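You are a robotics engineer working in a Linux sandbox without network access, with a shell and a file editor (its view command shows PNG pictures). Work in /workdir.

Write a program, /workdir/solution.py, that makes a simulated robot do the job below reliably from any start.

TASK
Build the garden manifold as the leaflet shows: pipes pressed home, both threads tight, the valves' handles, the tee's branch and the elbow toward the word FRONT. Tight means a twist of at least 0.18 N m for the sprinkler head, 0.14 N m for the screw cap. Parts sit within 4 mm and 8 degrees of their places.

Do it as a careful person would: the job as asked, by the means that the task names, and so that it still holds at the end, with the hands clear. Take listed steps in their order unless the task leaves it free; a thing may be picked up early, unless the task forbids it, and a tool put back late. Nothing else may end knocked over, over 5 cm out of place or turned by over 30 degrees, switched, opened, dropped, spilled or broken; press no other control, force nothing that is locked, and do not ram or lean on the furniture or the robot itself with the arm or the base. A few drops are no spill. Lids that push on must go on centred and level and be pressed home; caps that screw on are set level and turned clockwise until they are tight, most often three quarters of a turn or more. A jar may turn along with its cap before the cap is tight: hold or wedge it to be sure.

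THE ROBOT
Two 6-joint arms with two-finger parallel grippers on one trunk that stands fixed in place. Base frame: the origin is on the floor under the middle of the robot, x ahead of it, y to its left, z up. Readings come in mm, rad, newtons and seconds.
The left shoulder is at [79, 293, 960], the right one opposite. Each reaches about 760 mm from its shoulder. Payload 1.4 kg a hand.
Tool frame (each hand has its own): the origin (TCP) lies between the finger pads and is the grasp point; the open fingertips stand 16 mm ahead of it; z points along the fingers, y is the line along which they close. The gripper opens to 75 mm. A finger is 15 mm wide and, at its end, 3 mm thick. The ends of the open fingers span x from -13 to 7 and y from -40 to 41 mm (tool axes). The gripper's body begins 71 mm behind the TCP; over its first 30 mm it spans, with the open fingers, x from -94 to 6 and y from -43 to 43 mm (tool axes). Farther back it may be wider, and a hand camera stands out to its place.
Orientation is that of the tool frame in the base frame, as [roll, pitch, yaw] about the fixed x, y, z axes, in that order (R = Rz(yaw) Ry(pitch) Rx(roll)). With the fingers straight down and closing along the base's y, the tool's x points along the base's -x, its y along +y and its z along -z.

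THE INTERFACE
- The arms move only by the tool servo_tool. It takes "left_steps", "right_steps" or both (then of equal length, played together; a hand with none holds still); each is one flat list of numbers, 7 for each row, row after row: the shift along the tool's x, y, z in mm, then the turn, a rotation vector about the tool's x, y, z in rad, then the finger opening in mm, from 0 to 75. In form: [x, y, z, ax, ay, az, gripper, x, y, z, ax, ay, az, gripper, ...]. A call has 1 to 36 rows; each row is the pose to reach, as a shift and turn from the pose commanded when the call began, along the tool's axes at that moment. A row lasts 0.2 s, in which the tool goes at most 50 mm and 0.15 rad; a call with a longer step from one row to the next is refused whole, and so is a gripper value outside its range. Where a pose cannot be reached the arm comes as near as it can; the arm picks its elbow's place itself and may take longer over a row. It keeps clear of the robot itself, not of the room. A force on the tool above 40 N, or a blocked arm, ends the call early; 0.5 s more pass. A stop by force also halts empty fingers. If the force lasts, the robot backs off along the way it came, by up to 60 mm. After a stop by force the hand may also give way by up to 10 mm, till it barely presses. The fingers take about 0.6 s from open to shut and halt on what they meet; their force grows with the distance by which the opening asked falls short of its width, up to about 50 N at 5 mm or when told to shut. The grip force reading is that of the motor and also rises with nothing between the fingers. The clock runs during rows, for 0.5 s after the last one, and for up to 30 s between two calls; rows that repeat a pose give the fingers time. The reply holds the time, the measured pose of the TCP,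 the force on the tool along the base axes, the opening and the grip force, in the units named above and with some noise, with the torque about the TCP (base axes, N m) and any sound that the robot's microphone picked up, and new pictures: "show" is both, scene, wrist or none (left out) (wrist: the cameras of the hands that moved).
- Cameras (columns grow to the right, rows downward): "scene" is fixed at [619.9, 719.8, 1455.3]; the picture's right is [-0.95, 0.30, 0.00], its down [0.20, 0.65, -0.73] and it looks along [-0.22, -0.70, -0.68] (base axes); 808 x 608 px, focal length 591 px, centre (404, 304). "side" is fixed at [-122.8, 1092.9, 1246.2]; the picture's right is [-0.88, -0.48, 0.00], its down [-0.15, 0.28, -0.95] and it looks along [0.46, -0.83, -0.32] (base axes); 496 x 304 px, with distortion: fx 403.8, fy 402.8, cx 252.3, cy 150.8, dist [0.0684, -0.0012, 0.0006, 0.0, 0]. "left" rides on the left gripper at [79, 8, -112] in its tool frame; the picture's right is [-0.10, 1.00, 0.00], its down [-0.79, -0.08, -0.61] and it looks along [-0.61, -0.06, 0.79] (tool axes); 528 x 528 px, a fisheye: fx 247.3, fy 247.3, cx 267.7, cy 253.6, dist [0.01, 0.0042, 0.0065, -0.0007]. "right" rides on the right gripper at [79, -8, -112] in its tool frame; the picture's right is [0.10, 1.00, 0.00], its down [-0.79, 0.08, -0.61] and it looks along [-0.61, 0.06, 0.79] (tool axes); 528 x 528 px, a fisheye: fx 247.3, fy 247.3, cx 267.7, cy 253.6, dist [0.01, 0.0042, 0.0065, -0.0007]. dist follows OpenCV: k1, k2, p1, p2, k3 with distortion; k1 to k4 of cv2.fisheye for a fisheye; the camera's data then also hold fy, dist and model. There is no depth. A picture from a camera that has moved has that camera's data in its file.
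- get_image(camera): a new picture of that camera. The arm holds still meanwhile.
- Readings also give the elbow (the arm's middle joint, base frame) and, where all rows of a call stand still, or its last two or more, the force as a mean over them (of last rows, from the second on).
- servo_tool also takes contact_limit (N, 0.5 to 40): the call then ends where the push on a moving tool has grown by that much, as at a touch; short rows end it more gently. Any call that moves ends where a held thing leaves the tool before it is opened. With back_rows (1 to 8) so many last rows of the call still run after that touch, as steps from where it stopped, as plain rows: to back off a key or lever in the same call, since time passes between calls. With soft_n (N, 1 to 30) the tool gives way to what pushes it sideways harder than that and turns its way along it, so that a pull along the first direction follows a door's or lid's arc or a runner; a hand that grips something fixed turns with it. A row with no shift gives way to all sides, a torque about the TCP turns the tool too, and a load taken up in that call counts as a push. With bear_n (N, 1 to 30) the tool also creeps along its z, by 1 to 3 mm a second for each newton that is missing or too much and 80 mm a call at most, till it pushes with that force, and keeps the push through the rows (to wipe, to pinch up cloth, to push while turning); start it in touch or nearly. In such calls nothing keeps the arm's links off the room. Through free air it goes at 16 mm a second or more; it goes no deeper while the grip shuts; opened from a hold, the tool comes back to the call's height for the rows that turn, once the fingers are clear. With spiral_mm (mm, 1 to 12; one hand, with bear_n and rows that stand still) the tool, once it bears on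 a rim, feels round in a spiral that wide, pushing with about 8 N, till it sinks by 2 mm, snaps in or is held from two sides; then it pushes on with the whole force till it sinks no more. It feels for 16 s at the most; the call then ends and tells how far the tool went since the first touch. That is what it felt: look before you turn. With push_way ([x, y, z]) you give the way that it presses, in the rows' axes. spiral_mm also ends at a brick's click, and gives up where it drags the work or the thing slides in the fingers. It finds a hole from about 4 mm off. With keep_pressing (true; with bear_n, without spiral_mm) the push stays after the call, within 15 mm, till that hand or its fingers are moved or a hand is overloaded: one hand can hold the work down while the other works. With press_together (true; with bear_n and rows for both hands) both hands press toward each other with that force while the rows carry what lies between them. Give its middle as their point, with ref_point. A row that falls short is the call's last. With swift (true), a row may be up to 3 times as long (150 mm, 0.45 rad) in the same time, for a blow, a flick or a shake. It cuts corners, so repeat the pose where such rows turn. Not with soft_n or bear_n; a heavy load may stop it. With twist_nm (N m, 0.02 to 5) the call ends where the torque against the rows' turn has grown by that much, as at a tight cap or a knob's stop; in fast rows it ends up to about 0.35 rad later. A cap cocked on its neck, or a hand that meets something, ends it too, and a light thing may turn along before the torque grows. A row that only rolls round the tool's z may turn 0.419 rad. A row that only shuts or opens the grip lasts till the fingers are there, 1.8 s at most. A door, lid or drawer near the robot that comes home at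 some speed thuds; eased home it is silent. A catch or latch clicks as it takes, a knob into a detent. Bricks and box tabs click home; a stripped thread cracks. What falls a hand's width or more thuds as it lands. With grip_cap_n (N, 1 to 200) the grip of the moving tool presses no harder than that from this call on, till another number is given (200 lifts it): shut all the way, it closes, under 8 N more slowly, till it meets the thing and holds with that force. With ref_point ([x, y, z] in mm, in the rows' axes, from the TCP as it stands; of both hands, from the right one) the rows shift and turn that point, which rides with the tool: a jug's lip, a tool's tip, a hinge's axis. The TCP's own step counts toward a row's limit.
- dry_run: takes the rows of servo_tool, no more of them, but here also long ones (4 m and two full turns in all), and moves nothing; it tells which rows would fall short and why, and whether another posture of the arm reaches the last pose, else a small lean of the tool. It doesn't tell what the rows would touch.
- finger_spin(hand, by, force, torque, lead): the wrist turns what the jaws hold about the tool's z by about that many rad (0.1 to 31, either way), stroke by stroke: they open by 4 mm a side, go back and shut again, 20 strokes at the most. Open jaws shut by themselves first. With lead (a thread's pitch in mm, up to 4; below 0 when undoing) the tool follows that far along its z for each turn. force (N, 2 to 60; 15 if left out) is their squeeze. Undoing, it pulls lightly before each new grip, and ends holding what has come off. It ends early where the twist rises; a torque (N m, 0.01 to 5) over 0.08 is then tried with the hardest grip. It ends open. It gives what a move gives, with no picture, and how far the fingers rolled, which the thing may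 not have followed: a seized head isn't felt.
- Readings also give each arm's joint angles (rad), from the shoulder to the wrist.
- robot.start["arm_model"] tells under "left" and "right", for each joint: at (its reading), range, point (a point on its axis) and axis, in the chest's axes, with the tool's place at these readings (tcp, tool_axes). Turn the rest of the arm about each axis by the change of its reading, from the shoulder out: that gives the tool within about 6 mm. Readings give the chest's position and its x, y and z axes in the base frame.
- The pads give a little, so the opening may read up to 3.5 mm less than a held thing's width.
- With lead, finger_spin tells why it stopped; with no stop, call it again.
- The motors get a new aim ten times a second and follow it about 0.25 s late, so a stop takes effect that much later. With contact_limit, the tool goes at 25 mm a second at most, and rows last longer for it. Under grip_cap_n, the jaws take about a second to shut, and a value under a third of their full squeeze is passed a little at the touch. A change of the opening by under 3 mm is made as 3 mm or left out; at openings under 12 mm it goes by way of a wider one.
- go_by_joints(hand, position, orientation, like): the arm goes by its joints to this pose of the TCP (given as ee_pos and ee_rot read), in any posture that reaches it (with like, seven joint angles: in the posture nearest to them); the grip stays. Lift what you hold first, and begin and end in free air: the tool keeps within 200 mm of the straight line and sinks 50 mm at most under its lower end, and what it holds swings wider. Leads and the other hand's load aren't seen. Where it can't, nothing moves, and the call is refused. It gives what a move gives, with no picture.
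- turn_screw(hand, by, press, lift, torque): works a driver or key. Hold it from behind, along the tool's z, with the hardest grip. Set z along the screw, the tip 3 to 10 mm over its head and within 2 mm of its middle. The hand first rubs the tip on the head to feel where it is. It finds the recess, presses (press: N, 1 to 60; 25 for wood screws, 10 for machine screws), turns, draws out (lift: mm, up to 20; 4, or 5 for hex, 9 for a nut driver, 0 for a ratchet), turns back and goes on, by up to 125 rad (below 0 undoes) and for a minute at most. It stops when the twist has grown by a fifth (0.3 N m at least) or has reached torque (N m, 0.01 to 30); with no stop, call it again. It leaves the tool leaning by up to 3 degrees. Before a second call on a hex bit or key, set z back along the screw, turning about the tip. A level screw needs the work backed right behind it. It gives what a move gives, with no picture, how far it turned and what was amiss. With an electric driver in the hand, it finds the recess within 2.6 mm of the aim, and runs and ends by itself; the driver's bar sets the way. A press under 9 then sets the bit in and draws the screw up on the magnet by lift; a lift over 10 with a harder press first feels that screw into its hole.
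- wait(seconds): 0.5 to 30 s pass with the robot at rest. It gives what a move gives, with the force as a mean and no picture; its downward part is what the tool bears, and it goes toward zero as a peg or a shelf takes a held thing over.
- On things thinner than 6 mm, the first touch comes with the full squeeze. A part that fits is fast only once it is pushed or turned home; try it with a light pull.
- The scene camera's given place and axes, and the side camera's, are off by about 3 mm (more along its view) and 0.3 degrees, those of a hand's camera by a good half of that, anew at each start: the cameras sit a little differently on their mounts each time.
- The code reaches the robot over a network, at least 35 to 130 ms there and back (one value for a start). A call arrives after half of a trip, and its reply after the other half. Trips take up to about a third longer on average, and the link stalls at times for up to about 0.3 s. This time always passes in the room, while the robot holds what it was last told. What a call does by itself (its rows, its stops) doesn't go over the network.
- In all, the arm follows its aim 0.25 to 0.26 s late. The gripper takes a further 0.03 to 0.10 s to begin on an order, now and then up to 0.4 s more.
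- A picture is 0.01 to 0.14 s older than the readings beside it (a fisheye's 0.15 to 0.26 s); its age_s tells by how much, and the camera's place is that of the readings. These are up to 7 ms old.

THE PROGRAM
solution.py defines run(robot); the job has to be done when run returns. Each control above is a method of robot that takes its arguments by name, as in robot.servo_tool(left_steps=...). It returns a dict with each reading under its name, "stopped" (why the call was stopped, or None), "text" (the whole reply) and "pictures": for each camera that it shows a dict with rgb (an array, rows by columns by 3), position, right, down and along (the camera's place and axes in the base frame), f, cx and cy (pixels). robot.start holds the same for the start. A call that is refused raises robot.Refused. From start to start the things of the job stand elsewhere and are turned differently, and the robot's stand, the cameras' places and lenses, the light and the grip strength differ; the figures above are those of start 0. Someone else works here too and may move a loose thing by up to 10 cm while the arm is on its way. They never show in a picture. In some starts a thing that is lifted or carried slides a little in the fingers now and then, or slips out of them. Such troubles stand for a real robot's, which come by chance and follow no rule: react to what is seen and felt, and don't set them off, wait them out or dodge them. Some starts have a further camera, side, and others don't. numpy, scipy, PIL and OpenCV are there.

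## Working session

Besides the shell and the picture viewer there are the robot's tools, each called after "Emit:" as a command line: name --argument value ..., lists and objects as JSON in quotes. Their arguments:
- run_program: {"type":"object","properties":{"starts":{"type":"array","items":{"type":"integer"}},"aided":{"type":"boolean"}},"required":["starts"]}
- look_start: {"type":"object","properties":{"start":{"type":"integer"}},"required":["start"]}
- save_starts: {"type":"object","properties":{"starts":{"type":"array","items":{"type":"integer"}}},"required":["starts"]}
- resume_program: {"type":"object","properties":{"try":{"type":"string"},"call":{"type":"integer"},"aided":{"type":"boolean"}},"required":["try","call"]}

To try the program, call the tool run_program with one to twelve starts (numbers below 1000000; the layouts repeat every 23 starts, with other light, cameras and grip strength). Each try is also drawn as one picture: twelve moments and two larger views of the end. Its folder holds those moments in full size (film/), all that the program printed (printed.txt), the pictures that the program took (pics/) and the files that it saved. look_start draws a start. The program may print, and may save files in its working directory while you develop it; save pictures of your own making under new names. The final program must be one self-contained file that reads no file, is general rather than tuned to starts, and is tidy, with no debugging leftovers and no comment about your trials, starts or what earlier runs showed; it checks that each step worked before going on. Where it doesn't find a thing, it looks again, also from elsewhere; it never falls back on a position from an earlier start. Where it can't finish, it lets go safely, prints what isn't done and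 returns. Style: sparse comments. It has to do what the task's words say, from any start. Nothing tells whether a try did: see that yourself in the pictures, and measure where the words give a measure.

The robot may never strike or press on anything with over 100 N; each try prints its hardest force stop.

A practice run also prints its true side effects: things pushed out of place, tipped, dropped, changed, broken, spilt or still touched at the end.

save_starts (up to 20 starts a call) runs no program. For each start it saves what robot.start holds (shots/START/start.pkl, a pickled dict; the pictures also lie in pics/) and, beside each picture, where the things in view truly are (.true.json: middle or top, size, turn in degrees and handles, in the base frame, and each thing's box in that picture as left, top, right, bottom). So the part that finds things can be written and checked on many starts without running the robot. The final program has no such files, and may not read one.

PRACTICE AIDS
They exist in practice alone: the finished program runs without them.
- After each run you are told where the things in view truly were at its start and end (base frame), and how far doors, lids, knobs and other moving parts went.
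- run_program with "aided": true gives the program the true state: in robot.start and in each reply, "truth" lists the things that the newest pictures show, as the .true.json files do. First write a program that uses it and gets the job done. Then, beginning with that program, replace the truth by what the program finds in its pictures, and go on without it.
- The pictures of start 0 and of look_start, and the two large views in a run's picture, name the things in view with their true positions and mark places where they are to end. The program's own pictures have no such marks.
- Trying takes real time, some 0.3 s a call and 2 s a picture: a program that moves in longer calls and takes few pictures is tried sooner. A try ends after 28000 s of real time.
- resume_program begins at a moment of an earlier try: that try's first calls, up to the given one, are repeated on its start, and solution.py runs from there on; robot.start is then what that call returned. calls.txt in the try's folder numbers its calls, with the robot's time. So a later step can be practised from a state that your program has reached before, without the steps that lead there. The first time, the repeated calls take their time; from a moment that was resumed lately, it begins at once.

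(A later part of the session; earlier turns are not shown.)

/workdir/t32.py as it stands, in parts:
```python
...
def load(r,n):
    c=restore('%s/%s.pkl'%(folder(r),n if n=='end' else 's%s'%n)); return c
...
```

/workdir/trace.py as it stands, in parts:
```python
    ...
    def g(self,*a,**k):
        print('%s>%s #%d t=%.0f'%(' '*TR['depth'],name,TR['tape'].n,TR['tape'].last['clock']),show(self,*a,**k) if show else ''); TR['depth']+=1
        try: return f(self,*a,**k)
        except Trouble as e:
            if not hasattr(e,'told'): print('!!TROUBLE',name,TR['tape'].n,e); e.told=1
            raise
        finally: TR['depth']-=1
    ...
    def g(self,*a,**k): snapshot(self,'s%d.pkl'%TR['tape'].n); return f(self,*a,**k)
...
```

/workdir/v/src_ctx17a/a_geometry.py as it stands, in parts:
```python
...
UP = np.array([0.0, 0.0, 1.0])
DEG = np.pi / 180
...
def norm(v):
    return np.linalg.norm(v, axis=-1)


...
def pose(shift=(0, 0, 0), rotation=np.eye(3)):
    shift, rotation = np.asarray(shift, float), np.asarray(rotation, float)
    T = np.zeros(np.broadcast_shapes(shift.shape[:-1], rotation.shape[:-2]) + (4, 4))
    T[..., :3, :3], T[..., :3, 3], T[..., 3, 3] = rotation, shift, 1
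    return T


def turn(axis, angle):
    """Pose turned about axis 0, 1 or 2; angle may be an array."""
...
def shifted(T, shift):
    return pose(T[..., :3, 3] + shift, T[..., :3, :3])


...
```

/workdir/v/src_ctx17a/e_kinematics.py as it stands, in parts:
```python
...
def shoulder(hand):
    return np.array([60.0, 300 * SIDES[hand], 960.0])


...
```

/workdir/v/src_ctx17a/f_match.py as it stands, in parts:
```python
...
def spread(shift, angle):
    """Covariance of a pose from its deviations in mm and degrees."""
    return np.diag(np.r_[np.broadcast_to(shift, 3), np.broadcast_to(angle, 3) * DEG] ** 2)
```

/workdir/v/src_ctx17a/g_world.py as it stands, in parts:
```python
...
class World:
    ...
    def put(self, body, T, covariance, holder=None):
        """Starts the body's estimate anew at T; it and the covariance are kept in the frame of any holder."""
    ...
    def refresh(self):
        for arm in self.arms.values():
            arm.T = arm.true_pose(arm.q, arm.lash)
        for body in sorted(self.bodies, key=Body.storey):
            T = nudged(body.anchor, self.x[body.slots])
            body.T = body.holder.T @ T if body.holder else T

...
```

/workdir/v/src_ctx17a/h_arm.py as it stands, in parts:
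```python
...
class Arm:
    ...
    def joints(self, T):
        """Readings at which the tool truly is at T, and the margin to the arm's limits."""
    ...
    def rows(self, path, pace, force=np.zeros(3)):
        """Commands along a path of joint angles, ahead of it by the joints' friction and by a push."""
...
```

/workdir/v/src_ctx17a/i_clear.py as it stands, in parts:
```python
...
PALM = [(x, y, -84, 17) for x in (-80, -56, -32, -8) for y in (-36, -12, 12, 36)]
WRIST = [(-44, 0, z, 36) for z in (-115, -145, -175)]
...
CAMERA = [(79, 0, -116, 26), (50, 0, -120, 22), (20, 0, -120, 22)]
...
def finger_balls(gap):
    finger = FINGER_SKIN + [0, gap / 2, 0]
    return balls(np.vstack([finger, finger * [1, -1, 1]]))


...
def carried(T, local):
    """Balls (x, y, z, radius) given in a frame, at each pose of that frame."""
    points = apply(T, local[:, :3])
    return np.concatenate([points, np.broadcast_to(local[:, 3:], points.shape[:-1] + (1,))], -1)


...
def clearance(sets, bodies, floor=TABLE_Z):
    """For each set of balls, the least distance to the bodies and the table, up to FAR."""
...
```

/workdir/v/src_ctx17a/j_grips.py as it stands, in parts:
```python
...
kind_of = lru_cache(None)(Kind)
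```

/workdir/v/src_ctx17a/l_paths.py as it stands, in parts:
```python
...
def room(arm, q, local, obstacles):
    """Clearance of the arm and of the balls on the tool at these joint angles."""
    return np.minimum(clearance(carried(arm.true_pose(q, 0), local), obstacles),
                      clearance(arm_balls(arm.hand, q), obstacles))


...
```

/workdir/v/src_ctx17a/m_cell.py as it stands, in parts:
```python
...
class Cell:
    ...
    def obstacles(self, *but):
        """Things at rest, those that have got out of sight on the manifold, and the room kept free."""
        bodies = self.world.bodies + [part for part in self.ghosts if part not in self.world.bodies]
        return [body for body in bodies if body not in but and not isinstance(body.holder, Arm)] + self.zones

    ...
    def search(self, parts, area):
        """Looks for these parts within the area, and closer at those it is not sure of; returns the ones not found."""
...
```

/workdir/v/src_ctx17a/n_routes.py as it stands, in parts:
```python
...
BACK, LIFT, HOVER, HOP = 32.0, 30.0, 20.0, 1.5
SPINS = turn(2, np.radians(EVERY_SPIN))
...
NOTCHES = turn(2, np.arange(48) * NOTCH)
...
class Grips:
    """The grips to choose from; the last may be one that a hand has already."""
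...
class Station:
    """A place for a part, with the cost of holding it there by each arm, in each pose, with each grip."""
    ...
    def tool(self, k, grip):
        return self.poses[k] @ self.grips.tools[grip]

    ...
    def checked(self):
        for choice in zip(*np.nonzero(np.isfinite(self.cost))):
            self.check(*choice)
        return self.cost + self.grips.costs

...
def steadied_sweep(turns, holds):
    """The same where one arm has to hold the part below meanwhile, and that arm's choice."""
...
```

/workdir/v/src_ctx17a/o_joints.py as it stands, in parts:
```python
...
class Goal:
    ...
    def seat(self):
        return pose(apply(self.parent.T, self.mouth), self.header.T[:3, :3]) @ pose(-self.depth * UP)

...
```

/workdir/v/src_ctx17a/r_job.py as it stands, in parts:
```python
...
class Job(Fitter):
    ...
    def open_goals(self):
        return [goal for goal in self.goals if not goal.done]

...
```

View /workdir/v/a.png

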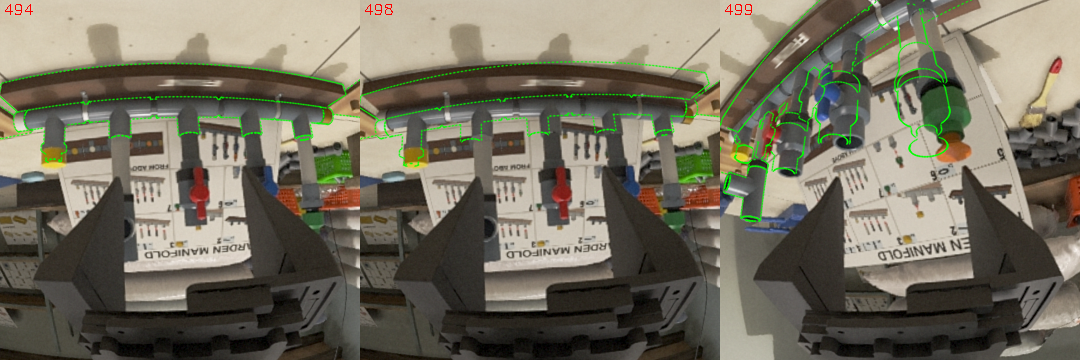

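```bash
cd /workdir && cat src/n_routes.py; cat t32.py; cat t49.py | head -30
```

```text
# ---------------------------------------------------------------- routes of a part from hand to hand

BACK, LIFT, HOVER, HOP = 32.0, 30.0, 20.0, 1.5
SPINS = turn(2, np.radians(EVERY_SPIN))
NOTCH = 7.5 * DEG
NOTCHES = turn(2, np.arange(48) * NOTCH)
TIPS = np.vstack([balls([FINGER[0][0], FINGER[0][1], FINGER[1][2]]), PALM, CAMERA])
ROOTS = finger_balls(0)[:, 2] < -25


class Grips:
    """The grips to choose from; the last may be one that a hand has already."""

    def __init__(self, part):
        kind, self.part = kind_of(part.name), part
        self.tools, self.widths, self.costs = kind.grips, kind.widths, kind.costs
        self.slack = np.full(len(self.costs), 1.5 * (part.name == 'washer'))
        if isinstance(part.holder, Arm):
            self.tools = np.vstack([self.tools, [inverse(part.T) @ part.holder.T]])
            self.widths, self.costs = np.r_[self.widths, part.holder.gap + 1], np.r_[self.costs, np.inf]
            self.slack = np.r_[self.slack, self.slack[0] + 1]


class Station:
    """A place for a part, with the cost of holding it there by each arm, in each pose, with each grip."""

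    def __init__(self, cell, grips, poses, lift=LIFT, work=0.0, extra=0.0, tilts=(0, 81)):
        self.cell, self.grips, self.poses, self.lift, self.work, self.extra = cell, grips, poses, lift, work, extra
        self.cost = np.full((2, len(poses), len(grips.tools)), np.inf, np.float32)
        self.play = np.zeros(self.cost.shape, np.int8)
        up = np.swapaxes(poses[:, 2] @ grips.tools, 0, 1)
        lowest = (up[..., :3] @ TIPS[:, :3].T - TIPS[:, 3]).min(-1) + up[..., 3]
        tilt = np.arccos(np.clip(-up[..., 2], -1, 1))
        fair = (lowest > TABLE_Z - 2) & (np.abs(up[..., 1]) < 0.75) & (tilt < tilts[1] * DEG)
        tools, costs, tilt = self.tool(*np.nonzero(fair)), np.broadcast_to(grips.costs, fair.shape)[fair], tilt[fair] - tilts[0] * DEG
        edge_on = 2.5 * np.maximum(tilt - 0.45, 0) ** 2 * (grips.part.name == 'washer')
        for cost, arm in zip(self.cost, cell.arms):
            q, margins = arm.joints(np.array([tools, tools @ pose([0, 0, -BACK]), shifted(tools, lift * UP)]))
            margin, reach = margins.min(0) + 0.04 * np.isinf(costs), norm(tools[:, :2, 3] - shoulder(arm.hand)[:2])
            cost[fair] = np.where(margin > 0.06, 0.04 / np.maximum(margin, 0.06) + 0.1 * q[0, :, 4] ** 2 + 0.04 * q[0, :, 5] ** 2
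                                  + (0.3 + 0.5 * work) * tilt ** 2 + 0.5 * tools[:, 2, 1] ** 2
                                  + (0.2 + 0.8 * work) * (reach / 600) ** 4 + edge_on, np.inf)
            for T in (T for failed, T in cell.failed if failed is arm):
                cost[fair] += np.exp(-(norm(tools[:, :3, 3] - T[:3, 3]) / 25) ** 2 - ((tools - T)[:, :3, :3] ** 2).sum((1, 2)) / 0.2)
        self.best = self.cost.min(1)

    def tool(self, k, grip):
        return self.poses[k] @ self.grips.tools[grip]

    def charge(self, cost):
        self.cost += cost
        self.best = self.cost.min(1)

    def check(self, side, k, grip):
        """Adds the cost of tight room to one choice; returns whether that had been done before."""
        if self.play[side, k, grip]:
            return True
        arm, tool, width = self.cell.arms[side], self.tool(k, grip), self.grips.widths[grip]
        obstacles = self.cell.obstacles(self.grips.part)
        backed = tool @ pose(np.outer([0, -0.2, -0.5, -1], BACK * UP))
        raised = shifted(tool, np.outer([0.5, 1], self.lift * UP))
        q = arm.joints(np.vstack([backed, raised]))[0]
        body = room(arm, q, np.array(PALM + WRIST + CAMERA), obstacles).min() - 3
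        shut, wide = (clearance(carried(shifted(tool, -UP), finger_balls(width + play)), obstacles) for play in (0, PLAY))
        lifted = clearance(carried(raised, finger_balls(width)), obstacles).min() + 2
        options = [(np.inf, PLAY)]
        for play, cost in ((PLAY, 0.0), (PLAY / 2, 0.4)):
            fingers = carried(backed, finger_balls(width + play))
            tips, roots = (clearance(fingers[:, chosen], obstacles).min() for chosen in (~ROOTS, ROOTS))
            tips, roots = min(tips, lifted) + 1.5 * self.grips.slack[grip], min(roots, body) + 1.5 * self.grips.slack[grip]
            if min(tips, roots) > 0.5 and shut > min(wide - 0.5, 0.5):
                options.append((cost + 0.8 * np.exp(-tips / 3) + 1.2 * np.exp(-roots / 5), play))
        cost, self.play[side, k, grip] = min(options)
        self.cost[side, k, grip] += cost
        self.best[side, grip] = self.cost[side, :, grip].min()
        return False

    def checked(self):
        for choice in zip(*np.nonzero(np.isfinite(self.cost))):
            self.check(*choice)
        return self.cost + self.grips.costs

    def choose(self, side, grip):
        return side, self.cost[side, :, grip].argmin(), grip


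def cheapest(stations):
    """The least cost of holding a part in one and the same way at all these stations, and that way."""
    while True:
        costs = sum(station.cost for station in stations) + stations[0].grips.costs
        choice = np.unravel_index(costs.argmin(), costs.shape)
        if np.isinf(costs[choice]) or all([station.check(*choice) for station in stations]):
            return costs[choice], choice


def widest_sweep(costs):
    """The worth of the best clockwise run through neighbouring poses, and its arm, first pose, grip and steps."""
    gain = np.where(np.isinf(costs), -np.inf, np.exp(-0.4 * costs))
    sums = np.cumsum([np.roll(gain, steps, 1) for steps in range(21)], 0)[2:]
    steps, side, k, grip = np.unravel_index(sums.argmax(), sums.shape)
    return sums.max(), (side, k, grip, steps + 2)


def steadied_sweep(turns, holds):
    """The same where one arm has to hold the part below meanwhile, and that arm's choice."""
    free, holding, options = turns.checked(), holds.checked(), [(-np.inf, None, None)]
    hand = hand_balls(turns.grips.widths.max() + PLAY)
    for side, k, grip in zip(*np.nonzero(np.isfinite(holding))):
        holder, arm, fair = holds.cell.arms[side], holds.cell.arms[1 - side], np.isfinite(free[1 - side])
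        if fair.any():
            bulk = holder.bulk(holder.joints(holds.tool(k, grip))[0], holds.grips.widths[grip])
            q, costs = arm.joints(turns.tool(*np.nonzero(fair)))[0], np.full(free.shape, np.inf)
            gaps = np.minimum(room(arm, q, hand, bulk[-1:]), room(arm, q, hand, bulk[:-1]) - 7 - 2 * min(len(holds.cell.failed), 5))
            costs[1 - side][fair] = free[1 - side][fair] + np.where(gaps > 3, np.exp(-np.abs(gaps) / 6), np.inf)
            worth, sweep = widest_sweep(costs)
            options.append((worth * np.exp(-0.3 * holding[side, k, grip]), sweep, (side, k, grip)))
    return max(options, key=lambda option: option[0])


def start_station(cell, grips):
    kind = kind_of(grips.part.name)
    return Station(cell, grips, kind.squared(grips.part.T) @ kind.alike)


def resting_stations(cell, grips):
    """Stations on the free spots of the table."""
    name, stations = grips.part.name, []
    kind, ways, obstacles = kind_of(name), RESTS[name][0], cell.obstacles(grips.part)
    for spot, (way, T) in product(cell.spots, zip(ways, resting(name, ways))):
        steady = way == STANDING or HOLDS[name][0] == 1
        yaws = np.arange(0, 360 / (HOLDS[name][0] if way == STANDING else 1 + (name in REVERSIBLE)), 30)
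        poses = shifted(turn(2, yaws * DEG) @ T, spot)
        gaps = clearance(carried(poses, kind.skin), obstacles, -np.inf)
        for U in poses[(gaps > 20) & (apply(poses, kind.skin[:, :3])[..., 0].min(1) > cell.table[0, 0] + 22)]:
            stations.append(Station(cell, grips, U @ kind.alike, extra=HOP + 0.8 * (not steady)))
    return stations


def plan(cell, part, goal):
    """The cheapest route to the goal: its cost, and for each station on it the arm, the pose and the grip."""
    grips, holder = Grips(part), part.holder
    if part.name == 'washer':
        end, level = (Station(cell, grips, goal.over_mouth(1, 0, lean), HOVER, 0.3) for lean in (HOOK, RELEASE))
        end.charge(level.cost / 2)
    else:
        end = Station(cell, grips, goal.seat() @ SPINS, goal.depth + HOVER, 1.0)
    if HOLDS[part.name][0] == 1:
        end.charge(np.array([0.7 * (spin > 0) + 0.5 * abs(wrap(spin * DEG)) for spin in EVERY_SPIN])[:, None])
    start = None if holder else start_station(cell, grips)
    rests = None
    for _ in range(4000):
        togo, via = end.best, np.full(end.best.shape, -1)
        if rests:
            there = np.array([rest.best for rest in rests])
            for _ in range(3):
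                onward = (there + grips.costs + togo).min((1, 2)) + [rest.extra for rest in rests]
                through = there + onward[:, None, None]
                via, togo = np.where(through.min(0) < togo, through.argmin(0), via), np.minimum(through.min(0), togo)
        route, station = [], start
        choice = (cell.arms.index(holder), len(grips.costs) - 1) if holder else None
        cost = togo[choice] if holder else (start.best + grips.costs + togo).min()
        if rests is None and cost > HOP + 1.2:
            rests = resting_stations(cell, grips)
            continue
        while station is not end and np.isfinite(cost):
            if station:
                choice = np.unravel_index((station.best + grips.costs + togo).argmin(), togo.shape)
                route.append((station, station.choose(*choice)))
            station = end if via[choice] < 0 else rests[via[choice]]
            route.append((station, station.choose(*choice)))
        if all([station.check(*choice) for station, choice in route]):
            return cost, route
    return np.inf, []
from pv import *
from t8 import describe
def load(r,n):
    c=restore('%s/%s.pkl'%(folder(r),n if n=='end' else 's%s'%n)); return c
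if __name__=='__main__':
    c=load(*sys.argv[1:3]); g=c.open_goals()[0]; print(g.name,g.seat()[:3,3].round(),c.table.round())
    for p in c.parts:
        if p.name==g.name and p in c.world.bodies and not isinstance(p.holder,Body):
            grips,kind=Grips(p),kind_of(p.name); end=Station(c,grips,shifted(g.seat(),g.drop*UP)@SPINS,g.depth-g.drop+20,1.0); a=end.best.copy(); end.checked()
            print(p.centre.round(),p.T[:3,2].round(2),'end',np.isfinite(a).sum(1),np.isfinite(end.best).sum(1),end.best.min(1))
            for k in np.flatnonzero(np.isfinite(a).any(0))[::3]: T=grips.tools[k]; print('   ',T[:3,3].round(),'tilt %.0f'%np.degrees(np.arccos(-T[2,2])),'up' if T[2,0]>0 else 'dn',a[:,k].round(1),end.best[:,k].round(1))
            t=time.time(); cost,route=plan(c,p,g); print(cost,describe(c,route),time.time()-t)
# t49.py run snapshot: why a route is (not) found for the open goal
from t32 import *
def why(c,p,g):
    grips=Grips(p); print(p.name,p.centre.round(),'axis',p.T[:3,2].round(2),'x',p.T[:3,0].round(2),'held',p.holder and getattr(p.holder,'hand',1))
    if not p.holder:
        st=start_station(c,grips); a=np.isfinite(st.cost).sum((1,2)); b=st.checked(); print(' start reach',a,'clear',np.isfinite(b).sum((1,2)),'best',b.min((1,2)))
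        for side,k,gi in sorted(zip(*np.nonzero(np.isfinite(b))),key=lambda x:b[x])[:6]:
            T=st.tool(k,gi); print('    ','LR'[side],grips.tools[gi][:3,3].round(),'tilt %.0f'%np.degrees(np.arccos(-T[2,2])),'%.1f'%b[side,k,gi])
    t=time.time(); cost,route=plan(c,p,g); print(' route %.1f'%cost,describe(c,route),'%.1fs'%(time.time()-t))
if __name__=='__main__':
    c=load(*sys.argv[1:3]); g=c.open_goals()[0]; print(g.name,g.seat()[:3,3].round(),c.table.round().tolist(),len(c.spots))
    for p in c.parts:
        if p.name==g.name and p in c.world.bodies and not isinstance(p.holder,Body): why(c,p,g)
    for d in c.decoys:
        p=next(p for p in c.parts if p.name==d.name and p not in c.world.bodies); c.world.put(p,d.T,spread(1,1)); why(c,p,g); c.world.forget(p)
```

```bash
cd /workdir && cat > t65.py <<'EOF'
from t32 import *
c=load('035_start192',492); g=c.open_goals()[0]; print(g.name)
h=c.header; T0=h.T.copy()
for d in ((0,0),(0,-10),(-10,-10),(-20,-10),(0,-20),(0,-30),(-20,-25),(10,10)):
    c.world.put(h,shifted(T0,[*d,0]),spread(1,1)); c.world.refresh(); part,below=g.part,g.parent
    turns=Station(c,Grips(part),g.seat()@NOTCHES,0,0.3,tilts=(0,100)); holds=Station(c,Grips(below),below.T@kind_of(below.name).alike,0,tilts=(90,115))
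    a,b=np.isfinite(turns.cost).sum((1,2)),np.isfinite(holds.cost).sum((1,2)); w,s,hd=steadied_sweep(turns,holds)
    print(d,g.seat()[:2,3].round(),'r%.0f'%norm(g.seat()[:2,3]-shoulder('right')[:2]),'turn',a,np.isfinite(turns.cost).sum((1,2)),'hold',b,np.isfinite(holds.cost).sum((1,2)),'%.2f'%w,s and [int(x) for x in s],hd and [int(x) for x in hd])
EOF
python t65.py; python - <<'EOF'
import glob,json,re,numpy as np
# header poses seen so far
out=[]
for f in glob.glob('/workdir/shots/*/*.true.json')+glob.glob('/workdir/shots/*/pics/*.true.json'):
    if 'scene' not in f: continue
    d=json.load(open(f)); d=d if isinstance(d,list) else d.get('things',d)
    for t in (d if isinstance(d,list) else d.values()):
        if isinstance(t,dict) and 'header' in t.get('name',''):
            m=np.array(t['middle'][:2]); a=np.radians(t['turn'] if 'turn' in t else t.get('turned',t.get('turn_deg')))
            p=m-170*np.array([np.cos(a),np.sin(a)]); s=int(re.search(r'shots/(\d+)',f)[1]); out.append((round(np.hypot(*(p-[79,-293]))),s%23,m.round().tolist(),round(np.degrees(a))))
print(len(out),sorted(out)[-14:])
EOF
```

```text
sprinkler head
(0, 0) [526. 285.] r748 turn [1054  119] [856   8] hold [139  23] [4 0] -inf None None
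(0, -10) [526. 275.] r740 turn [1041  138] [853  16] hold [140  25] [4 0] -inf None None
(-10, -10) [516. 275.] r734 turn [1076  166] [876  14] hold [152  27] [4 0] -inf None None
(-20, -10) [506. 275.] r728 turn [1184  183] [955  12] hold [165  29] [5 0] -inf None None
(0, -20) [526. 265.] r732 turn [1049  168] [861  25] hold [140  27] [4 0] -inf None None
(0, -30) [526. 255.] r725 turn [1050  192] [867  27] hold [140  29] [5 0] 0.69 [1, 20, 29, 2] [0, 3, 111]
(-20, -25) [506. 260.] r716 turn [1189  215] [960  14] hold [165  29] [5 0] -inf None None
(10, 10) [536. 295.] r762 turn [1012   70] [822   9] hold [131  14] [3 0] -inf None NoneTraceback (most recent call last):
  File "<stdin>", line 9, in <module>
KeyError: 'middle'
```

```bash
cd /workdir && f=$(ls shots/*/pics/*scene*.true.json shots/*/*scene*.true.json 2>/dev/null | head -1); echo $f; head -c 400 $f; echo; ls shots | wc -l; cat > t65.py <<'EOF'
from t32 import *
c=load('035_start192',492); g=c.open_goals()[0]; print(g.name)
h=c.header; T0=h.T.copy()
for d in ((0,0),(0,-10),(-10,-10),(-20,-10),(0,-20),(0,-30),(-20,-25),(10,10),(20,20),(30,0)):
    c.world.put(h,shifted(T0,[*d,0]),spread(1,1)); c.world.refresh(); part,below=g.part,g.parent
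    t=time.time()
    turns=Station(c,Grips(part),g.seat()@NOTCHES,0,0.3,tilts=(0,100)); holds=Station(c,Grips(below),below.T@SPINS,0,tilts=(90,115))
    a,b=np.isfinite(turns.cost).sum((1,2)),np.isfinite(holds.cost).sum((1,2)); w,s,hd=steadied_sweep(turns,holds)
    print(d,g.seat()[:2,3].round(),'r%.0f'%norm(g.seat()[:2,3]-shoulder('right')[:2]),'turn',a,np.isfinite(turns.cost).sum((1,2)),'hold',b,np.isfinite(holds.cost).sum((1,2)),'%.2f'%w,s and [int(x) for x in s],hd and [int(x) for x in hd],'%.0fs'%(time.time()-t))
    if s:
        for T in (turns.tool(s[1],s[2]),holds.tool(*hd[1:])): print('      z axis',T[:3,2].round(2),'x',T[:3,0].round(2),T[:3,3].round())
EOF
python t65.py
```

```text
shots/0/pics/000_scene.true.json
{"time_s": 0.0, "things": [{"name": "manifold header", "centre": [564.0, 48.0, 767.0], "size": [460.0, 100.0, 94.0], "yaw": -90.0, "tilt": 0, "foot_top_z": [720.0, 813.0], "box": [265, 250, 380, 486]}, {"name": "threaded adaptor", "centre": [486.0, -223.0, 752.0], "size": [31.0, 36.0, 46.0], "yaw": -66.0, "tilt": 0, "foot_top_z": [729.0, 775.0], "box": [316, 228, 333, 254]}, {"name": "rubber washe
40
sprinkler head
(0, 0) [526. 285.] r748 turn [1054  119] [856   8] hold [517  84] [16  0] -inf None None 17s
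(0, -10) [526. 275.] r740 turn [1041  138] [853  16] hold [522 100] [16  0] -inf None None 16s
(-10, -10) [516. 275.] r734 turn [1076  166] [876  14] hold [580 111] [16  0] -inf None None 17s
(-20, -10) [506. 275.] r728 turn [1184  183] [955  12] hold [641 121] [18  0] -inf None None 19s
(0, -20) [526. 265.] r732 turn [1049  168] [861  25] hold [524 114] [17  0] -inf None None 18s
(0, -30) [526. 255.] r725 turn [1050  192] [867  27] hold [525 123] [18  0] 0.69 [1, 20, 29, 2] [0, 10, 146] 18s
      z axis [ 0.54  0.75 -0.39] x [-0.23 -0.31 -0.92] [523. 250. 909.]
      z axis [ 0.3  -0.92 -0.26] x [ 0.09 -0.24  0.97] [524. 261. 874.]
(-20, -25) [506. 260.] r716 turn [1189  215] [960  14] hold [645 136] [18  0] -inf None None 20s
(10, 10) [536. 295.] r762 turn [1012   70] [822   9] hold [470  47] [12  0] -inf None None 15s
(20, 20) [546. 305.] r776 turn [987  30] [792   2] hold [455  11] [1 0] -inf None None 14s
(30, 0) [556. 285.] r767 turn [938  64] [777  15] hold [431  39] [16  0] 0.54 [1, 20, 72, 2] [0, 10, 146] 14s
      z axis [ 0.58  0.8  -0.14] x [-0.09 -0.1  -0.99] [551. 278. 908.]
      z axis [ 0.3  -0.92 -0.26] x [ 0.09 -0.24  0.97] [554. 291. 874.]
```

```bash
cd /workdir && python - <<'EOF'
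import glob,json,re,numpy as np
out={}
for f in glob.glob('/workdir/shots/*/pics/000_scene.true.json'):
    d={t['name']:t for t in json.load(open(f))['things']}; t=d['manifold header']
    m=np.array(t['centre'][:2]); a=np.radians(t['yaw']); e=np.array([np.cos(a),np.sin(a)])
    s=int(re.search(r'shots/(\d+)',f)[1]); p=m-170*e; p4=m+170*e
    out[s%23]=(round(max(np.hypot(*(p-[79,-315])),np.hypot(*(p-[79,315])))),s%23,m.round().tolist(),round(np.degrees(a)),p.round().tolist())
for v in sorted(out.values()): print(v)
print(list(d))
EOF
for f in runs/03[45]_*/out.txt; do awk -v f=$f '/>install.*== sprinkler/{s=1} />install.*== stub/{s=0} s&&/turn_part/{n++} s&&/pinch<grasp/{g++} END{print substr(f,6,12),n,g/2}' $f; done | tr '\n' ';'; sed -n 1,64p src/i_clear.py; grep -n "header" src/bb_parts.py
```

```text
(532, 19, [451.0, -87.0], -84, [433.0, 82.0])
(547, 17, [418.0, -41.0], -84, [400.0, 128.0])
(549, 6, [418.0, -44.0], -86, [406.0, 126.0])
(549, 15, [381.0, 65.0], 113, [447.0, -91.0])
(552, 2, [464.0, -95.0], -92, [470.0, 75.0])
(564, 21, [449.0, -43.0], -84, [431.0, 126.0])
(589, 12, [450.0, -44.0], -97, [471.0, 125.0])
(620, 9, [499.0, -37.0], -93, [508.0, 133.0])
(627, 10, [520.0, -40.0], -90, [520.0, 130.0])
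(627, 14, [520.0, -40.0], -90, [520.0, 130.0])
(638, 22, [506.0, 5.0], -84, [488.0, 174.0])
(644, 20, [497.0, 10.0], -88, [491.0, 180.0])
(656, 5, [410.0, -53.0], 110, [468.0, -213.0])
(667, 3, [516.0, 11.0], -93, [525.0, 181.0])
(681, 18, [540.0, 16.0], -90, [540.0, 186.0])
(692, 11, [573.0, 5.0], -88, [567.0, 175.0])
(697, 16, [570.0, 10.0], -90, [570.0, 180.0])
(700, 1, [497.0, 64.0], -96, [515.0, 233.0])
(706, 4, [533.0, 53.0], -91, [536.0, 223.0])
(706, 7, [441.0, 121.0], -90, [441.0, 291.0])
(721, 0, [564.0, 48.0], -90, [564.0, 218.0])
(740, 13, [530.0, 102.0], -90, [530.0, 272.0])
(746, 8, [509.0, 115.0], -95, [524.0, 284.0])
['manifold header', 'threaded adaptor', 'rubber washer', 'blue-handled stop valve', 'red-handled stop valve', 'banded tee', 'hose tail', 'spout elbow', 'stop end', 'long pipe', 'short pipe', 'sprinkler head', 'screw cap', 'stub pipe']
034_start162  0;034_start164  0;034_start166 62 32;034_start167 61 15;034_start172 66 24;034_start173 69 19;034_start177 65 25;034_start179 61 33;034_start181 67 25;034_start183 68 19;035_start184 60 33;035_start188 74 40;035_start191 73 57;035_start192 1 1;035_start193 67 19;035_start196 69 19;035_start197 88 83;035_start199 64 13;035_start200 68 25;035_start201 64 13;035_start203  3;035_start205 63 15;

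# ---------------------------------------------------------------- keeping clear of things

FAR = 25.0
FINGER_SKIN = np.vstack([skin[(skin[:, 2] > low) & (skin[:, 2] <= high)] for spacing, low, high in ((6, -15, 20), (9, -62, -15))
                         for skin in [Shape(sum((block(piece, ROBOT) for piece in FINGER), [])).skin(spacing)]])
PALM = [(x, y, -84, 17) for x in (-80, -56, -32, -8) for y in (-36, -12, 12, 36)]
WRIST = [(-44, 0, z, 36) for z in (-115, -145, -175)]
UPPER_ARM_BALLS = [(0, 0, UPPER_ARM * s, 45) for s in (0.75, 1)]
FOREARM_BALLS = [(-60 * s, 0, 245 * s, 45) for s in (0.25, 0.5, 0.75, 1)]
MOTOR = [(25, 0, -45, 35), (58, 0, -70, 37), (84, 0, -70, 37)]
CAMERA = [(79, 0, -116, 26), (50, 0, -120, 22), (20, 0, -120, 22)]


def balls(points, radius=0.0):
    return np.c_[points, np.full(len(points), radius)]


def finger_balls(gap):
    finger = FINGER_SKIN + [0, gap / 2, 0]
    return balls(np.vstack([finger, finger * [1, -1, 1]]))


def hand_balls(gap):
    return np.vstack([finger_balls(gap), PALM, WRIST, CAMERA])


def carried(T, local):
    """Balls (x, y, z, radius) given in a frame, at each pose of that frame."""
    points = apply(T, local[:, :3])
    return np.concatenate([points, np.broadcast_to(local[:, 3:], points.shape[:-1] + (1,))], -1)


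def arm_balls(hand, q):
    frames = links(hand, q)[1:4]
    return np.concatenate([carried(T, np.array(local)) for T, local in zip(frames, (UPPER_ARM_BALLS, FOREARM_BALLS, MOTOR))], -2)


def clearance(sets, bodies, floor=TABLE_Z):
    """For each set of balls, the least distance to the bodies and the table, up to FAR."""
    points, radii = sets[..., :3].reshape(-1, 3), sets[..., 3].ravel()
    gaps = np.minimum(points[:, 2] - radii - floor, FAR)
    low, high = points.min(0, initial=np.inf), points.max(0, initial=-np.inf)
    for body in bodies:
        centre, half = body.centre, np.abs(body.T[:3, :3]) @ body.shape.half + FAR
        if (centre + half + 45 > low).all() and (centre - half - 45 < high).all():
            near = np.flatnonzero(points[:, 2] - radii < centre[2] + half[2])
            near = near[(np.abs(points[near] - centre) < half + radii[near, None]).all(1)]
            distance = body.shape.distances(apply(inverse(body.T), points[near])).min(1) - radii[near]
            gaps[near] = np.minimum(gaps[near], distance)
    return gaps.reshape(sets.shape[:-1]).min(-1, initial=FAR)


def surroundings(left, right):
    """Room kept for what stands behind and beside the two boards, and for the robot's trunk."""
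    x, left, right = (left[0] + right[0]) / 2, left[1], right[1]
    behind = block([(x + dx, y, TABLE_Z + z) for dx, z in ((140, 0), (230, 260), (400, 260), (400, 0))
                    for y in (right + 130, left - 110)], UNKNOWN)
    beside = block([(x + dx, right - dy, TABLE_Z + z) for dy, z in ((192, 0), (230, 75), (400, 75), (400, 0))
                    for dx in (-60, 200)], UNKNOWN)
    zones = [behind, beside, box((x + 100, x + 400), (left + 125, left + 400), (TABLE_Z, TABLE_Z + 350), UNKNOWN),
             box((-100, 125), (-400, 400), (0, 1020), UNKNOWN), box((-100, 80), (-70, 70), (0, 1500), UNKNOWN)]
    return [Body('surroundings', Shape(zone), np.eye(4)) for zone in zones]
31:def header():
33:    solids = box(*SLABS['header'][0], PLANK) + lathe(
47:SLABS = {'header': [((-230, 230), (-49.7, 49.7), (0, 17.3))],
54:    'header': header(),
```

View /workdir/runs/035_start192/film.png

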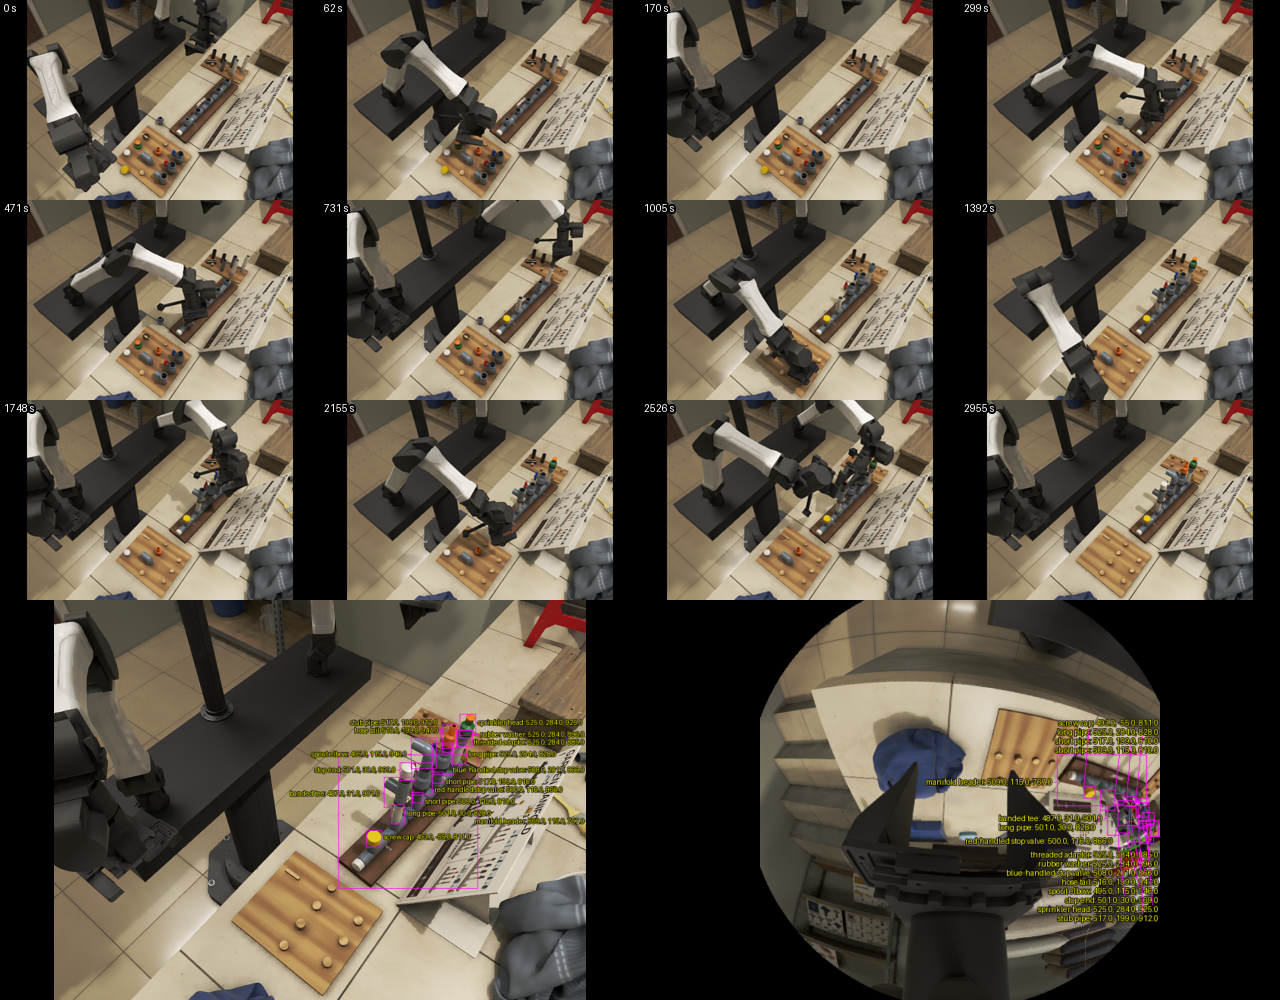

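```bash
cd /workdir && for r in 191 197 188 196; do echo == $r; grep -nE "fitted (red|blue) valve|>install|TROUBLE" runs/035_start$r/out.txt | sed -n '/blue valve/,$p' | cut -c1-130 | awk '!/no way to take/' | head -28; done
```

```text
== 191
410:>install #329 t=824 == blue valve
426:!!TROUBLE enter 339 the left arm was stopped on its way
481:   fitted blue valve True sure 45 miss (-0.2 -0.0 -23.3) askew -45.8  T(-2.3 -0.2 0.4) t0 y-135.0 |  T(-0.9 -0.6 0.4) t0 y-90.
497:   fitted blue valve True sure 40 miss (-0.2 -0.0 -23.3) askew -3.1  T(-3.2 -0.9 0.3) t0 y-92.0 |  T(-1.0 -0.3 0.4) t0 y-90.0
498:>install #390 t=996 == red valve
537:   fitted red valve True sure 51 miss (-0.2 -0.0 -23.6) askew -0.3  T(-2.6 -0.8 0.4) t0 y-90.0 |  T(-1.1 -0.5 0.2) t0 y-90.0
538:>install #419 t=1056 == tee
574:>install #444 t=1110 == washer
620:>install #478 t=1178 == sprinkler head
1256:>install #1042 t=2086 == stub pipe
1294:>install #1069 t=2161 == stub pipe
1334:>install #1099 t=2243 == stub pipe
1339:!!TROUBLE reach_for 1102 the left arm has fallen short
1379:>install #1130 t=2334 == hose tail
1424:>install #1164 t=2413 == elbow
1464:>install #1193 t=2476 == stop end
1508:   fitted blue valve True sure 43 miss (-0.3 -0.1 -23.7) askew -7.0  T(-2.6 -0.9 1.2) t0 y-96.0 |  T(-0.4 -0.3 0.6) t0 y-90.0
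1514:   fitted red valve True sure 42 miss (-0.2 -0.1 -23.6) askew -10.4  T(-2.8 -0.6 0.8) t0 y-100.0 |  T(-0.2 0.1 0.5) t0 y-90.0
1524:>install #1231 t=2595 == blue valve
1544:   fitted blue valve True sure 49 miss (-0.3 -0.0 -23.9) askew -0.3  T(-2.8 -0.8 1.2) t0 y-90.0 |  T(-0.5 -0.3 0.5) t0 y-90.0
1545:>install #1245 t=2627 == red valve
1558:   fitted red valve True sure 43 miss (-0.2 -0.1 -23.6) askew -10.4  T(-3.3 -1.2 0.7) t0 y-100.0 |  T(-0.9 -0.5 0.4) t0 y-90.
1571:   fitted red valve True sure 44 miss (-0.2 -0.0 -23.7) askew -10.4  T(-3.2 -1.3 0.8) t0 y-100.0 |  T(-0.8 -0.6 0.4) t0 y-90.
1584:   fitted red valve True sure 45 miss (-0.2 -0.0 -23.7) askew -10.3  T(-3.1 -1.0 0.9) t0 y-100.0 |  T(-0.8 -0.4 0.4) t0 y-90.
1597:   fitted red valve True sure 44 miss (-0.2 -0.0 -23.8) askew -10.3  T(-3.1 -1.2 0.8) t0 y-100.0 |  T(-0.7 -0.5 0.3) t0 y-90.
1610:   fitted red valve True sure 43 miss (-0.1 -0.0 -23.7) askew -10.3  T(-3.0 -1.1 0.8) t0 y-100.0 |  T(-0.7 -0.5 0.4) t0 y-90.
1623:   fitted red valve True sure 47 miss (-0.2 -0.0 -23.8) askew -10.2  T(-3.2 -1.1 0.9) t0 y-100.0 |  T(-0.9 -0.4 0.4) t0 y-90.
1636:   fitted red valve True sure 45 miss (-0.2 -0.0 -24.1) askew -10.3  T(-3.1 -1.2 1.2) t0 y-100.0 |  T(-0.7 -0.6 0.4) t0 y-90.
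== 197
566:>install #463 t=1211 == blue valve
603:   fitted blue valve True sure 44 miss (-0.4 -0.0 -23.4) askew 0.1  T(-1.7 -1.8 0.8) t0 y-93.0 |  T(2.3 -2.2 0.4) t0 y-93.0
604:>install #490 t=1274 == red valve
639:   fitted red valve True sure 45 miss (-0.5 -0.0 -23.6) askew 0.3  T(-1.9 -2.3 0.3) t0 y-92.0 |  T(2.1 -3.0 0.2) t0 y-93.0
640:>install #515 t=1333 == tee
678:>install #542 t=1392 == washer
724:>install #576 t=1460 == sprinkler head
1639:>install #1396 t=2684 == stub pipe
1678:>install #1424 t=2774 == stub pipe
1719:>install #1454 t=2872 == stub pipe
1786:>install #1508 t=2985 == hose tail
1824:>install #1535 t=3047 == elbow
1858:!!TROUBLE press_home 1559 out of reach of the right arm
1874:   fitted red valve True sure 37 miss (-0.5 -0.1 -23.9) askew -4.0  T(-1.4 -2.4 0.9) t0 y-97.0 |  T(2.4 -3.1 0.4) t0 y-93.0
1895:>install #1582 t=3160 == stop end
2082:!!TROUBLE grab 1700 the fingers missed the stop end
== 188
460:>install #374 t=899 == blue valve
502:   fitted blue valve True sure 53 miss (-0.3 -0.0 -23.2) askew -1.6  T(-0.8 1.4 1.0) t0 y-93.0 |  T(2.2 1.2 1.2) t0 y-91.0
503:>install #406 t=966 == red valve
540:   fitted red valve True sure 56 miss (-0.4 -0.1 -23.5) askew -0.2  T(-1.0 1.7 1.2) t0 y-91.0 |  T(2.2 1.2 1.1) t0 y-91.0
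541:>install #433 t=1026 == tee
577:>install #458 t=1081 == washer
624:>install #494 t=1161 == sprinkler head
1106:>install #920 t=1873 == stub pipe
1145:>install #947 t=1939 == stub pipe
1185:>install #976 t=2003 == stub pipe
1223:>install #1003 t=2063 == hose tail
1263:>install #1032 t=2129 == elbow
1303:>install #1060 t=2189 == stop end
1317:!!TROUBLE grab 1070 the fingers missed the stop end
1485:   fitted blue valve True sure 52 miss (-0.4 -0.1 -23.4) askew -4.0  T(-0.6 1.3 1.5) t0 y-96.0 |  T(2.4 1.6 1.0) t0 y-91.0
1490:   fitted red valve True sure 52 miss (-0.4 -0.1 -23.7) askew 0.1  T(-1.6 0.9 1.3) t0 y-91.0 |  T(2.1 1.7 1.0) t0 y-91.0
== 196
445:>install #361 t=916 == blue valve
481:   fitted blue valve True sure 49 miss (-0.4 0.0 -23.7) askew 0.0  T(-2.4 1.0 1.4) t0 y-96.0 |  T(1.4 1.0 1.1) t0 y-97.0
482:>install #387 t=975 == red valve
518:   fitted red valve True sure 49 miss (-0.4 0.0 -22.9) askew 0.2  T(-2.1 1.3 1.3) t0 y-97.0 |  T(1.4 0.8 1.0) t0 y-97.0
519:>install #413 t=1036 == tee
556:>install #439 t=1094 == washer
601:>install #472 t=1160 == sprinkler head
871:>install #712 t=1619 == stub pipe
909:>install #738 t=1707 == stub pipe
950:>install #767 t=1778 == stub pipe
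991:>install #798 t=1859 == hose tail
1027:>install #823 t=1915 == elbow
1256:!!TROUBLE enter 1007 the elbow does not go into its place
1266:   fitted red valve True sure 47 miss (-0.3 0.0 -22.7) askew 7.1  T(-1.9 1.0 0.8) t0 y-89.0 |  T(1.1 0.7 0.7) t0 y-97.0
1332:>install #1060 t=2662 == red valve
1352:   fitted red valve True sure 43 miss (-0.5 0.1 -22.6) askew 164.8  T(-0.1 8.0 1.4) t0 y123.0 |  T(2.3 -0.6 1.1) t0 y-97.0
1372:   fitted red valve True sure 32 miss (-0.3 0.1 -22.7) askew 133.8  T(3.7 5.3 1.3) t0 y83.0 |  T(1.9 -0.4 1.0) t0 y-97.0
1391:   fitted red valve True sure 42 miss (-0.5 0.0 -22.6) askew 130.1  T(2.5 -0.3 1.2) t0 y43.0 |  T(3.2 -0.9 0.9) t0 y-97.0
1409:   fitted red valve True sure 37 miss (-0.4 0.1 -22.9) askew 62.2  T(-1.2 -0.9 1.6) t0 y-31.0 |  T(1.7 0.1 1.1) t0 y-94.0
1425:   fitted red valve True sure 25 miss (-0.4 -0.0 -22.3) askew 46.4  T(-2.4 0.4 0.7) t0 y-47.0 |  T(1.0 1.1 0.9) t0 y-94.0
1441:   fitted red valve True sure 45 miss (-0.4 0.1 -22.6) askew -0.4  T(-2.2 0.9 1.0) t0 y-94.0 |  T(1.5 0.1 0.9) t0 y-94.0
1442:>install #1142 t=2973 == stop end
1466:!!TROUBLE reach_for 1158 no clear way for the right arm
1512:   fitted blue valve True sure 42 miss (-0.3 0.0 -23.4) askew -4.2  T(-1.9 1.5 1.1) t0 y-99.0 |  T(1.0 0.2 1.1) t0 y-94.0
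1518:   fitted red valve True sure 39 miss (-0.3 0.1 -22.5) askew 0.1  T(-2.2 0.8 1.2) t0 y-94.0 |  T(1.0 -0.2 1.2) t0 y-94.0
1528:>install #1196 t=3238 == tee
1547:>install #1209 t=3269 == elbow
1575:   fitted blue valve True sure 40 miss (-0.3 0.0 -23.6) askew -4.3  T(-1.9 1.4 1.4) t0 y-99.0 |  T(0.9 0.1 1.2) t0 y-94.0
```

```bash
cd /workdir && cat > t66.py <<'EOF'
from t32 import *
c=load('035_start191',1249); g=c.open_goals()[0]; print(g.name); part=g.part; grips=Grips(part); poses=part.T[None]
for turned,work in ((0,0),(10*DEG,2)):
    st=Station(c,grips,poses@turn(2,turned),0,work,tilts=(0,100)); a=np.isfinite(st.cost).copy(); b=st.checked()
    print('reach',a.sum((1,2)),'clear',np.isfinite(b).sum((1,2)),len(grips.tools))
st=Station(c,grips,poses,0,0,tilts=(0,100)); obstacles=c.obstacles(part); rows=[]
for side,k,gi in zip(*np.nonzero(a)):
    arm,tool,w=c.arms[side],st.tool(k,gi),grips.widths[gi]; backed=tool@pose(np.outer([0,-0.2,-0.5,-1],BACK*UP)); q=arm.joints(backed)[0]
    per=lambda f:min(((float(f([o]).min()),o.name) for o in obstacles))
    r=[per(lambda o:room(arm,q,np.array(PALM+WRIST+CAMERA),o)),per(lambda o:clearance(carried(backed,finger_balls(w+8)),o))]
    rows.append((min(r[0][0]-3,r[1][0]),'LR'[side],tool[:3,2].round(2).tolist(),tool[2,0].round(1),grips.tools[gi][2,3].round(),[(round(x),n) for x,n in r]))
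for r in sorted(rows,key=lambda r:-r[0])[:12]: print(r[1:])
EOF
ls runs/035_start191/s12*; timeout 500 python t66.py; sed -n 14,30p src/bb_parts.py; grep -n "washer" runs/035_start197/out.txt | cut -c1-170 | head -20
```

```text
runs/035_start191/s1203.pkl
runs/035_start191/s1213.pkl
runs/035_start191/s1231.pkl
runs/035_start191/s1245.pkl
runs/035_start191/s1249.pkl
runs/035_start191/s1253.pkl
runs/035_start191/s1257.pkl
runs/035_start191/s1261.pkl
runs/035_start191/s1265.pkl
runs/035_start191/s1269.pkl
runs/035_start191/s1273.pkl
runs/035_start191/s1277.pkl
runs/035_start191/s1281.pkl
runs/035_start191/s1285.pkl
runs/035_start191/s1289.pkl
red valve
reach [330 150] clear [0 6] 1088
reach [342 136] clear [2 1] 1088
('R', [0.99, 0.08, -0.14], np.float64(-1.0), np.float64(71.0), [(9, 'surroundings'), (3, 'elbow')])
('R', [0.99, 0.08, -0.14], np.float64(-1.0), np.float64(71.0), [(10, 'surroundings'), (3, 'elbow')])
('L', [-0.11, -0.08, -0.99], np.float64(0.1), np.float64(77.0), [(8, 'elbow'), (3, 'elbow')])
('L', [0.92, 0.08, -0.39], np.float64(-0.9), np.float64(73.0), [(9, 'elbow'), (2, 'elbow')])
('R', [0.92, 0.08, -0.39], np.float64(-0.9), np.float64(73.0), [(9, 'elbow'), (2, 'elbow')])
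('L', [-0.11, -0.08, -0.99], np.float64(0.1), np.float64(73.0), [(5, 'elbow'), (2, 'elbow')])
('R', [0.86, 0.07, -0.51], np.float64(-0.9), np.float64(74.0), [(5, 'elbow'), (2, 'elbow')])
('L', [0.86, 0.07, -0.51], np.float64(-0.9), np.float64(74.0), [(5, 'elbow'), (2, 'elbow')])
('L', [0.96, 0.08, -0.27], np.float64(-1.0), np.float64(71.0), [(8, 'surroundings'), (2, 'elbow')])
('R', [0.96, 0.08, -0.27], np.float64(-1.0), np.float64(71.0), [(12, 'elbow'), (2, 'elbow')])
('L', [0.96, 0.08, -0.27], np.float64(-1.0), np.float64(72.0), [(9, 'surroundings'), (2, 'elbow')])
('R', [0.96, 0.08, -0.27], np.float64(-1.0), np.float64(72.0), [(16, 'elbow'), (2, 'elbow')])

def valve(handle):
    return (lathe([(0, 12.4, FITTING, FITTING, GREY), (12.4, 25.8, 19.7, 19.7, BLACK), (25.8, 52, 18.5, 18.5, GREY),
                   (52, 58, 18.5, FITTING, GREY), (58, 78, FITTING, FITTING, GREY)], bores=(BORE, BORE))
            + lathe([(15, 23.8, 9, 9, GREY), (23.8, 34.9, 10.3, 10.3, handle)], (0, 0, 42.3), FRONT)
            + box((-4, 4), (-34.8, -27.7), (15.5, 69.1), handle))


def elbow():
    solids = (lathe([(0, 26, FITTING, FITTING, GREY)], bores=(BORE, 0))
              + lathe([(14, 39.8, FITTING, FITTING, GREY)], (0, 0, 40), FRONT, (0, BORE)))
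    for a in np.radians([15, 45, 75]):
        solids += lathe([(-7, 7, 13.15, 13.15, GREY)], (0, 14 * np.cos(a) - 14, 26 + 14 * np.sin(a)),
                        (0, -np.sin(a), np.cos(a)))
    return solids


24:>search 18 ['screw cap', 'adaptor', 'blue valve', 'red valve', 'tee', 'washer', 'sprinkler head', 'hose tail', 'elbow', 'stop end'] [[295.0, -489.0], [643.0, -90.0]]
678:>install #542 t=1392 == washer
679: >grab #542 t=1392 washer L at(373 -203 739) axis(0.0 0.0 1.0) tilt29 reach590 grip(-3 12 17) cost0.7 play16
694:      sure washer 22 (1)
695:      sure washer 22 (1)
702:      sure washer 46 (2)
708: >seat_washer #563 t=1444 
709:    564l touch<seat_washer g3.2 F(-2 -1 0) Tz-0.02 miss(0.6 1.8 -2.7) lean19.7
710:    565l touch<seat_washer g3.2 F(-2 -2 2) Tz0.00 miss(0.4 1.8 -3.8) lean19.3
711:    566l touch<seat_washer g3.2 F(-3 -1 1) Tz-0.02 miss(0.6 2.5 -2.8) lean8.5
713:    568l seat_washer<install g11.3 F(-1 0 0) Tz0.01 miss(1.4 2.7 -1.8) lean8.5
714:    569l seat_washer<install g0.0 F(-1 0 0) Tz0.00 miss(1.4 2.0 -1.6) lean8.3
715:    570l seat_washer<install g0.0 F(-0 -1 0) Tz0.02 miss(1.4 2.0 -1.6) lean8.3
716:    571l touch<seat_washer g0.0 F(0 -0 1) Tz-0.01 miss(5.1 3.4 -4.9) lean8.6
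717:    572l _go2<seat_washer g0.0 F(-1 1 -1) Tz0.01 miss(8.1 3.1 13.3) lean8.7
723:   fitted washer True sure 23 miss (-0.3 -0.0 -13.8) askew 0.0  T(-0.4 -2.9 0.7) t0 y-28.0 |  T(2.1 -2.1 0.3) t0 y-93.0
```

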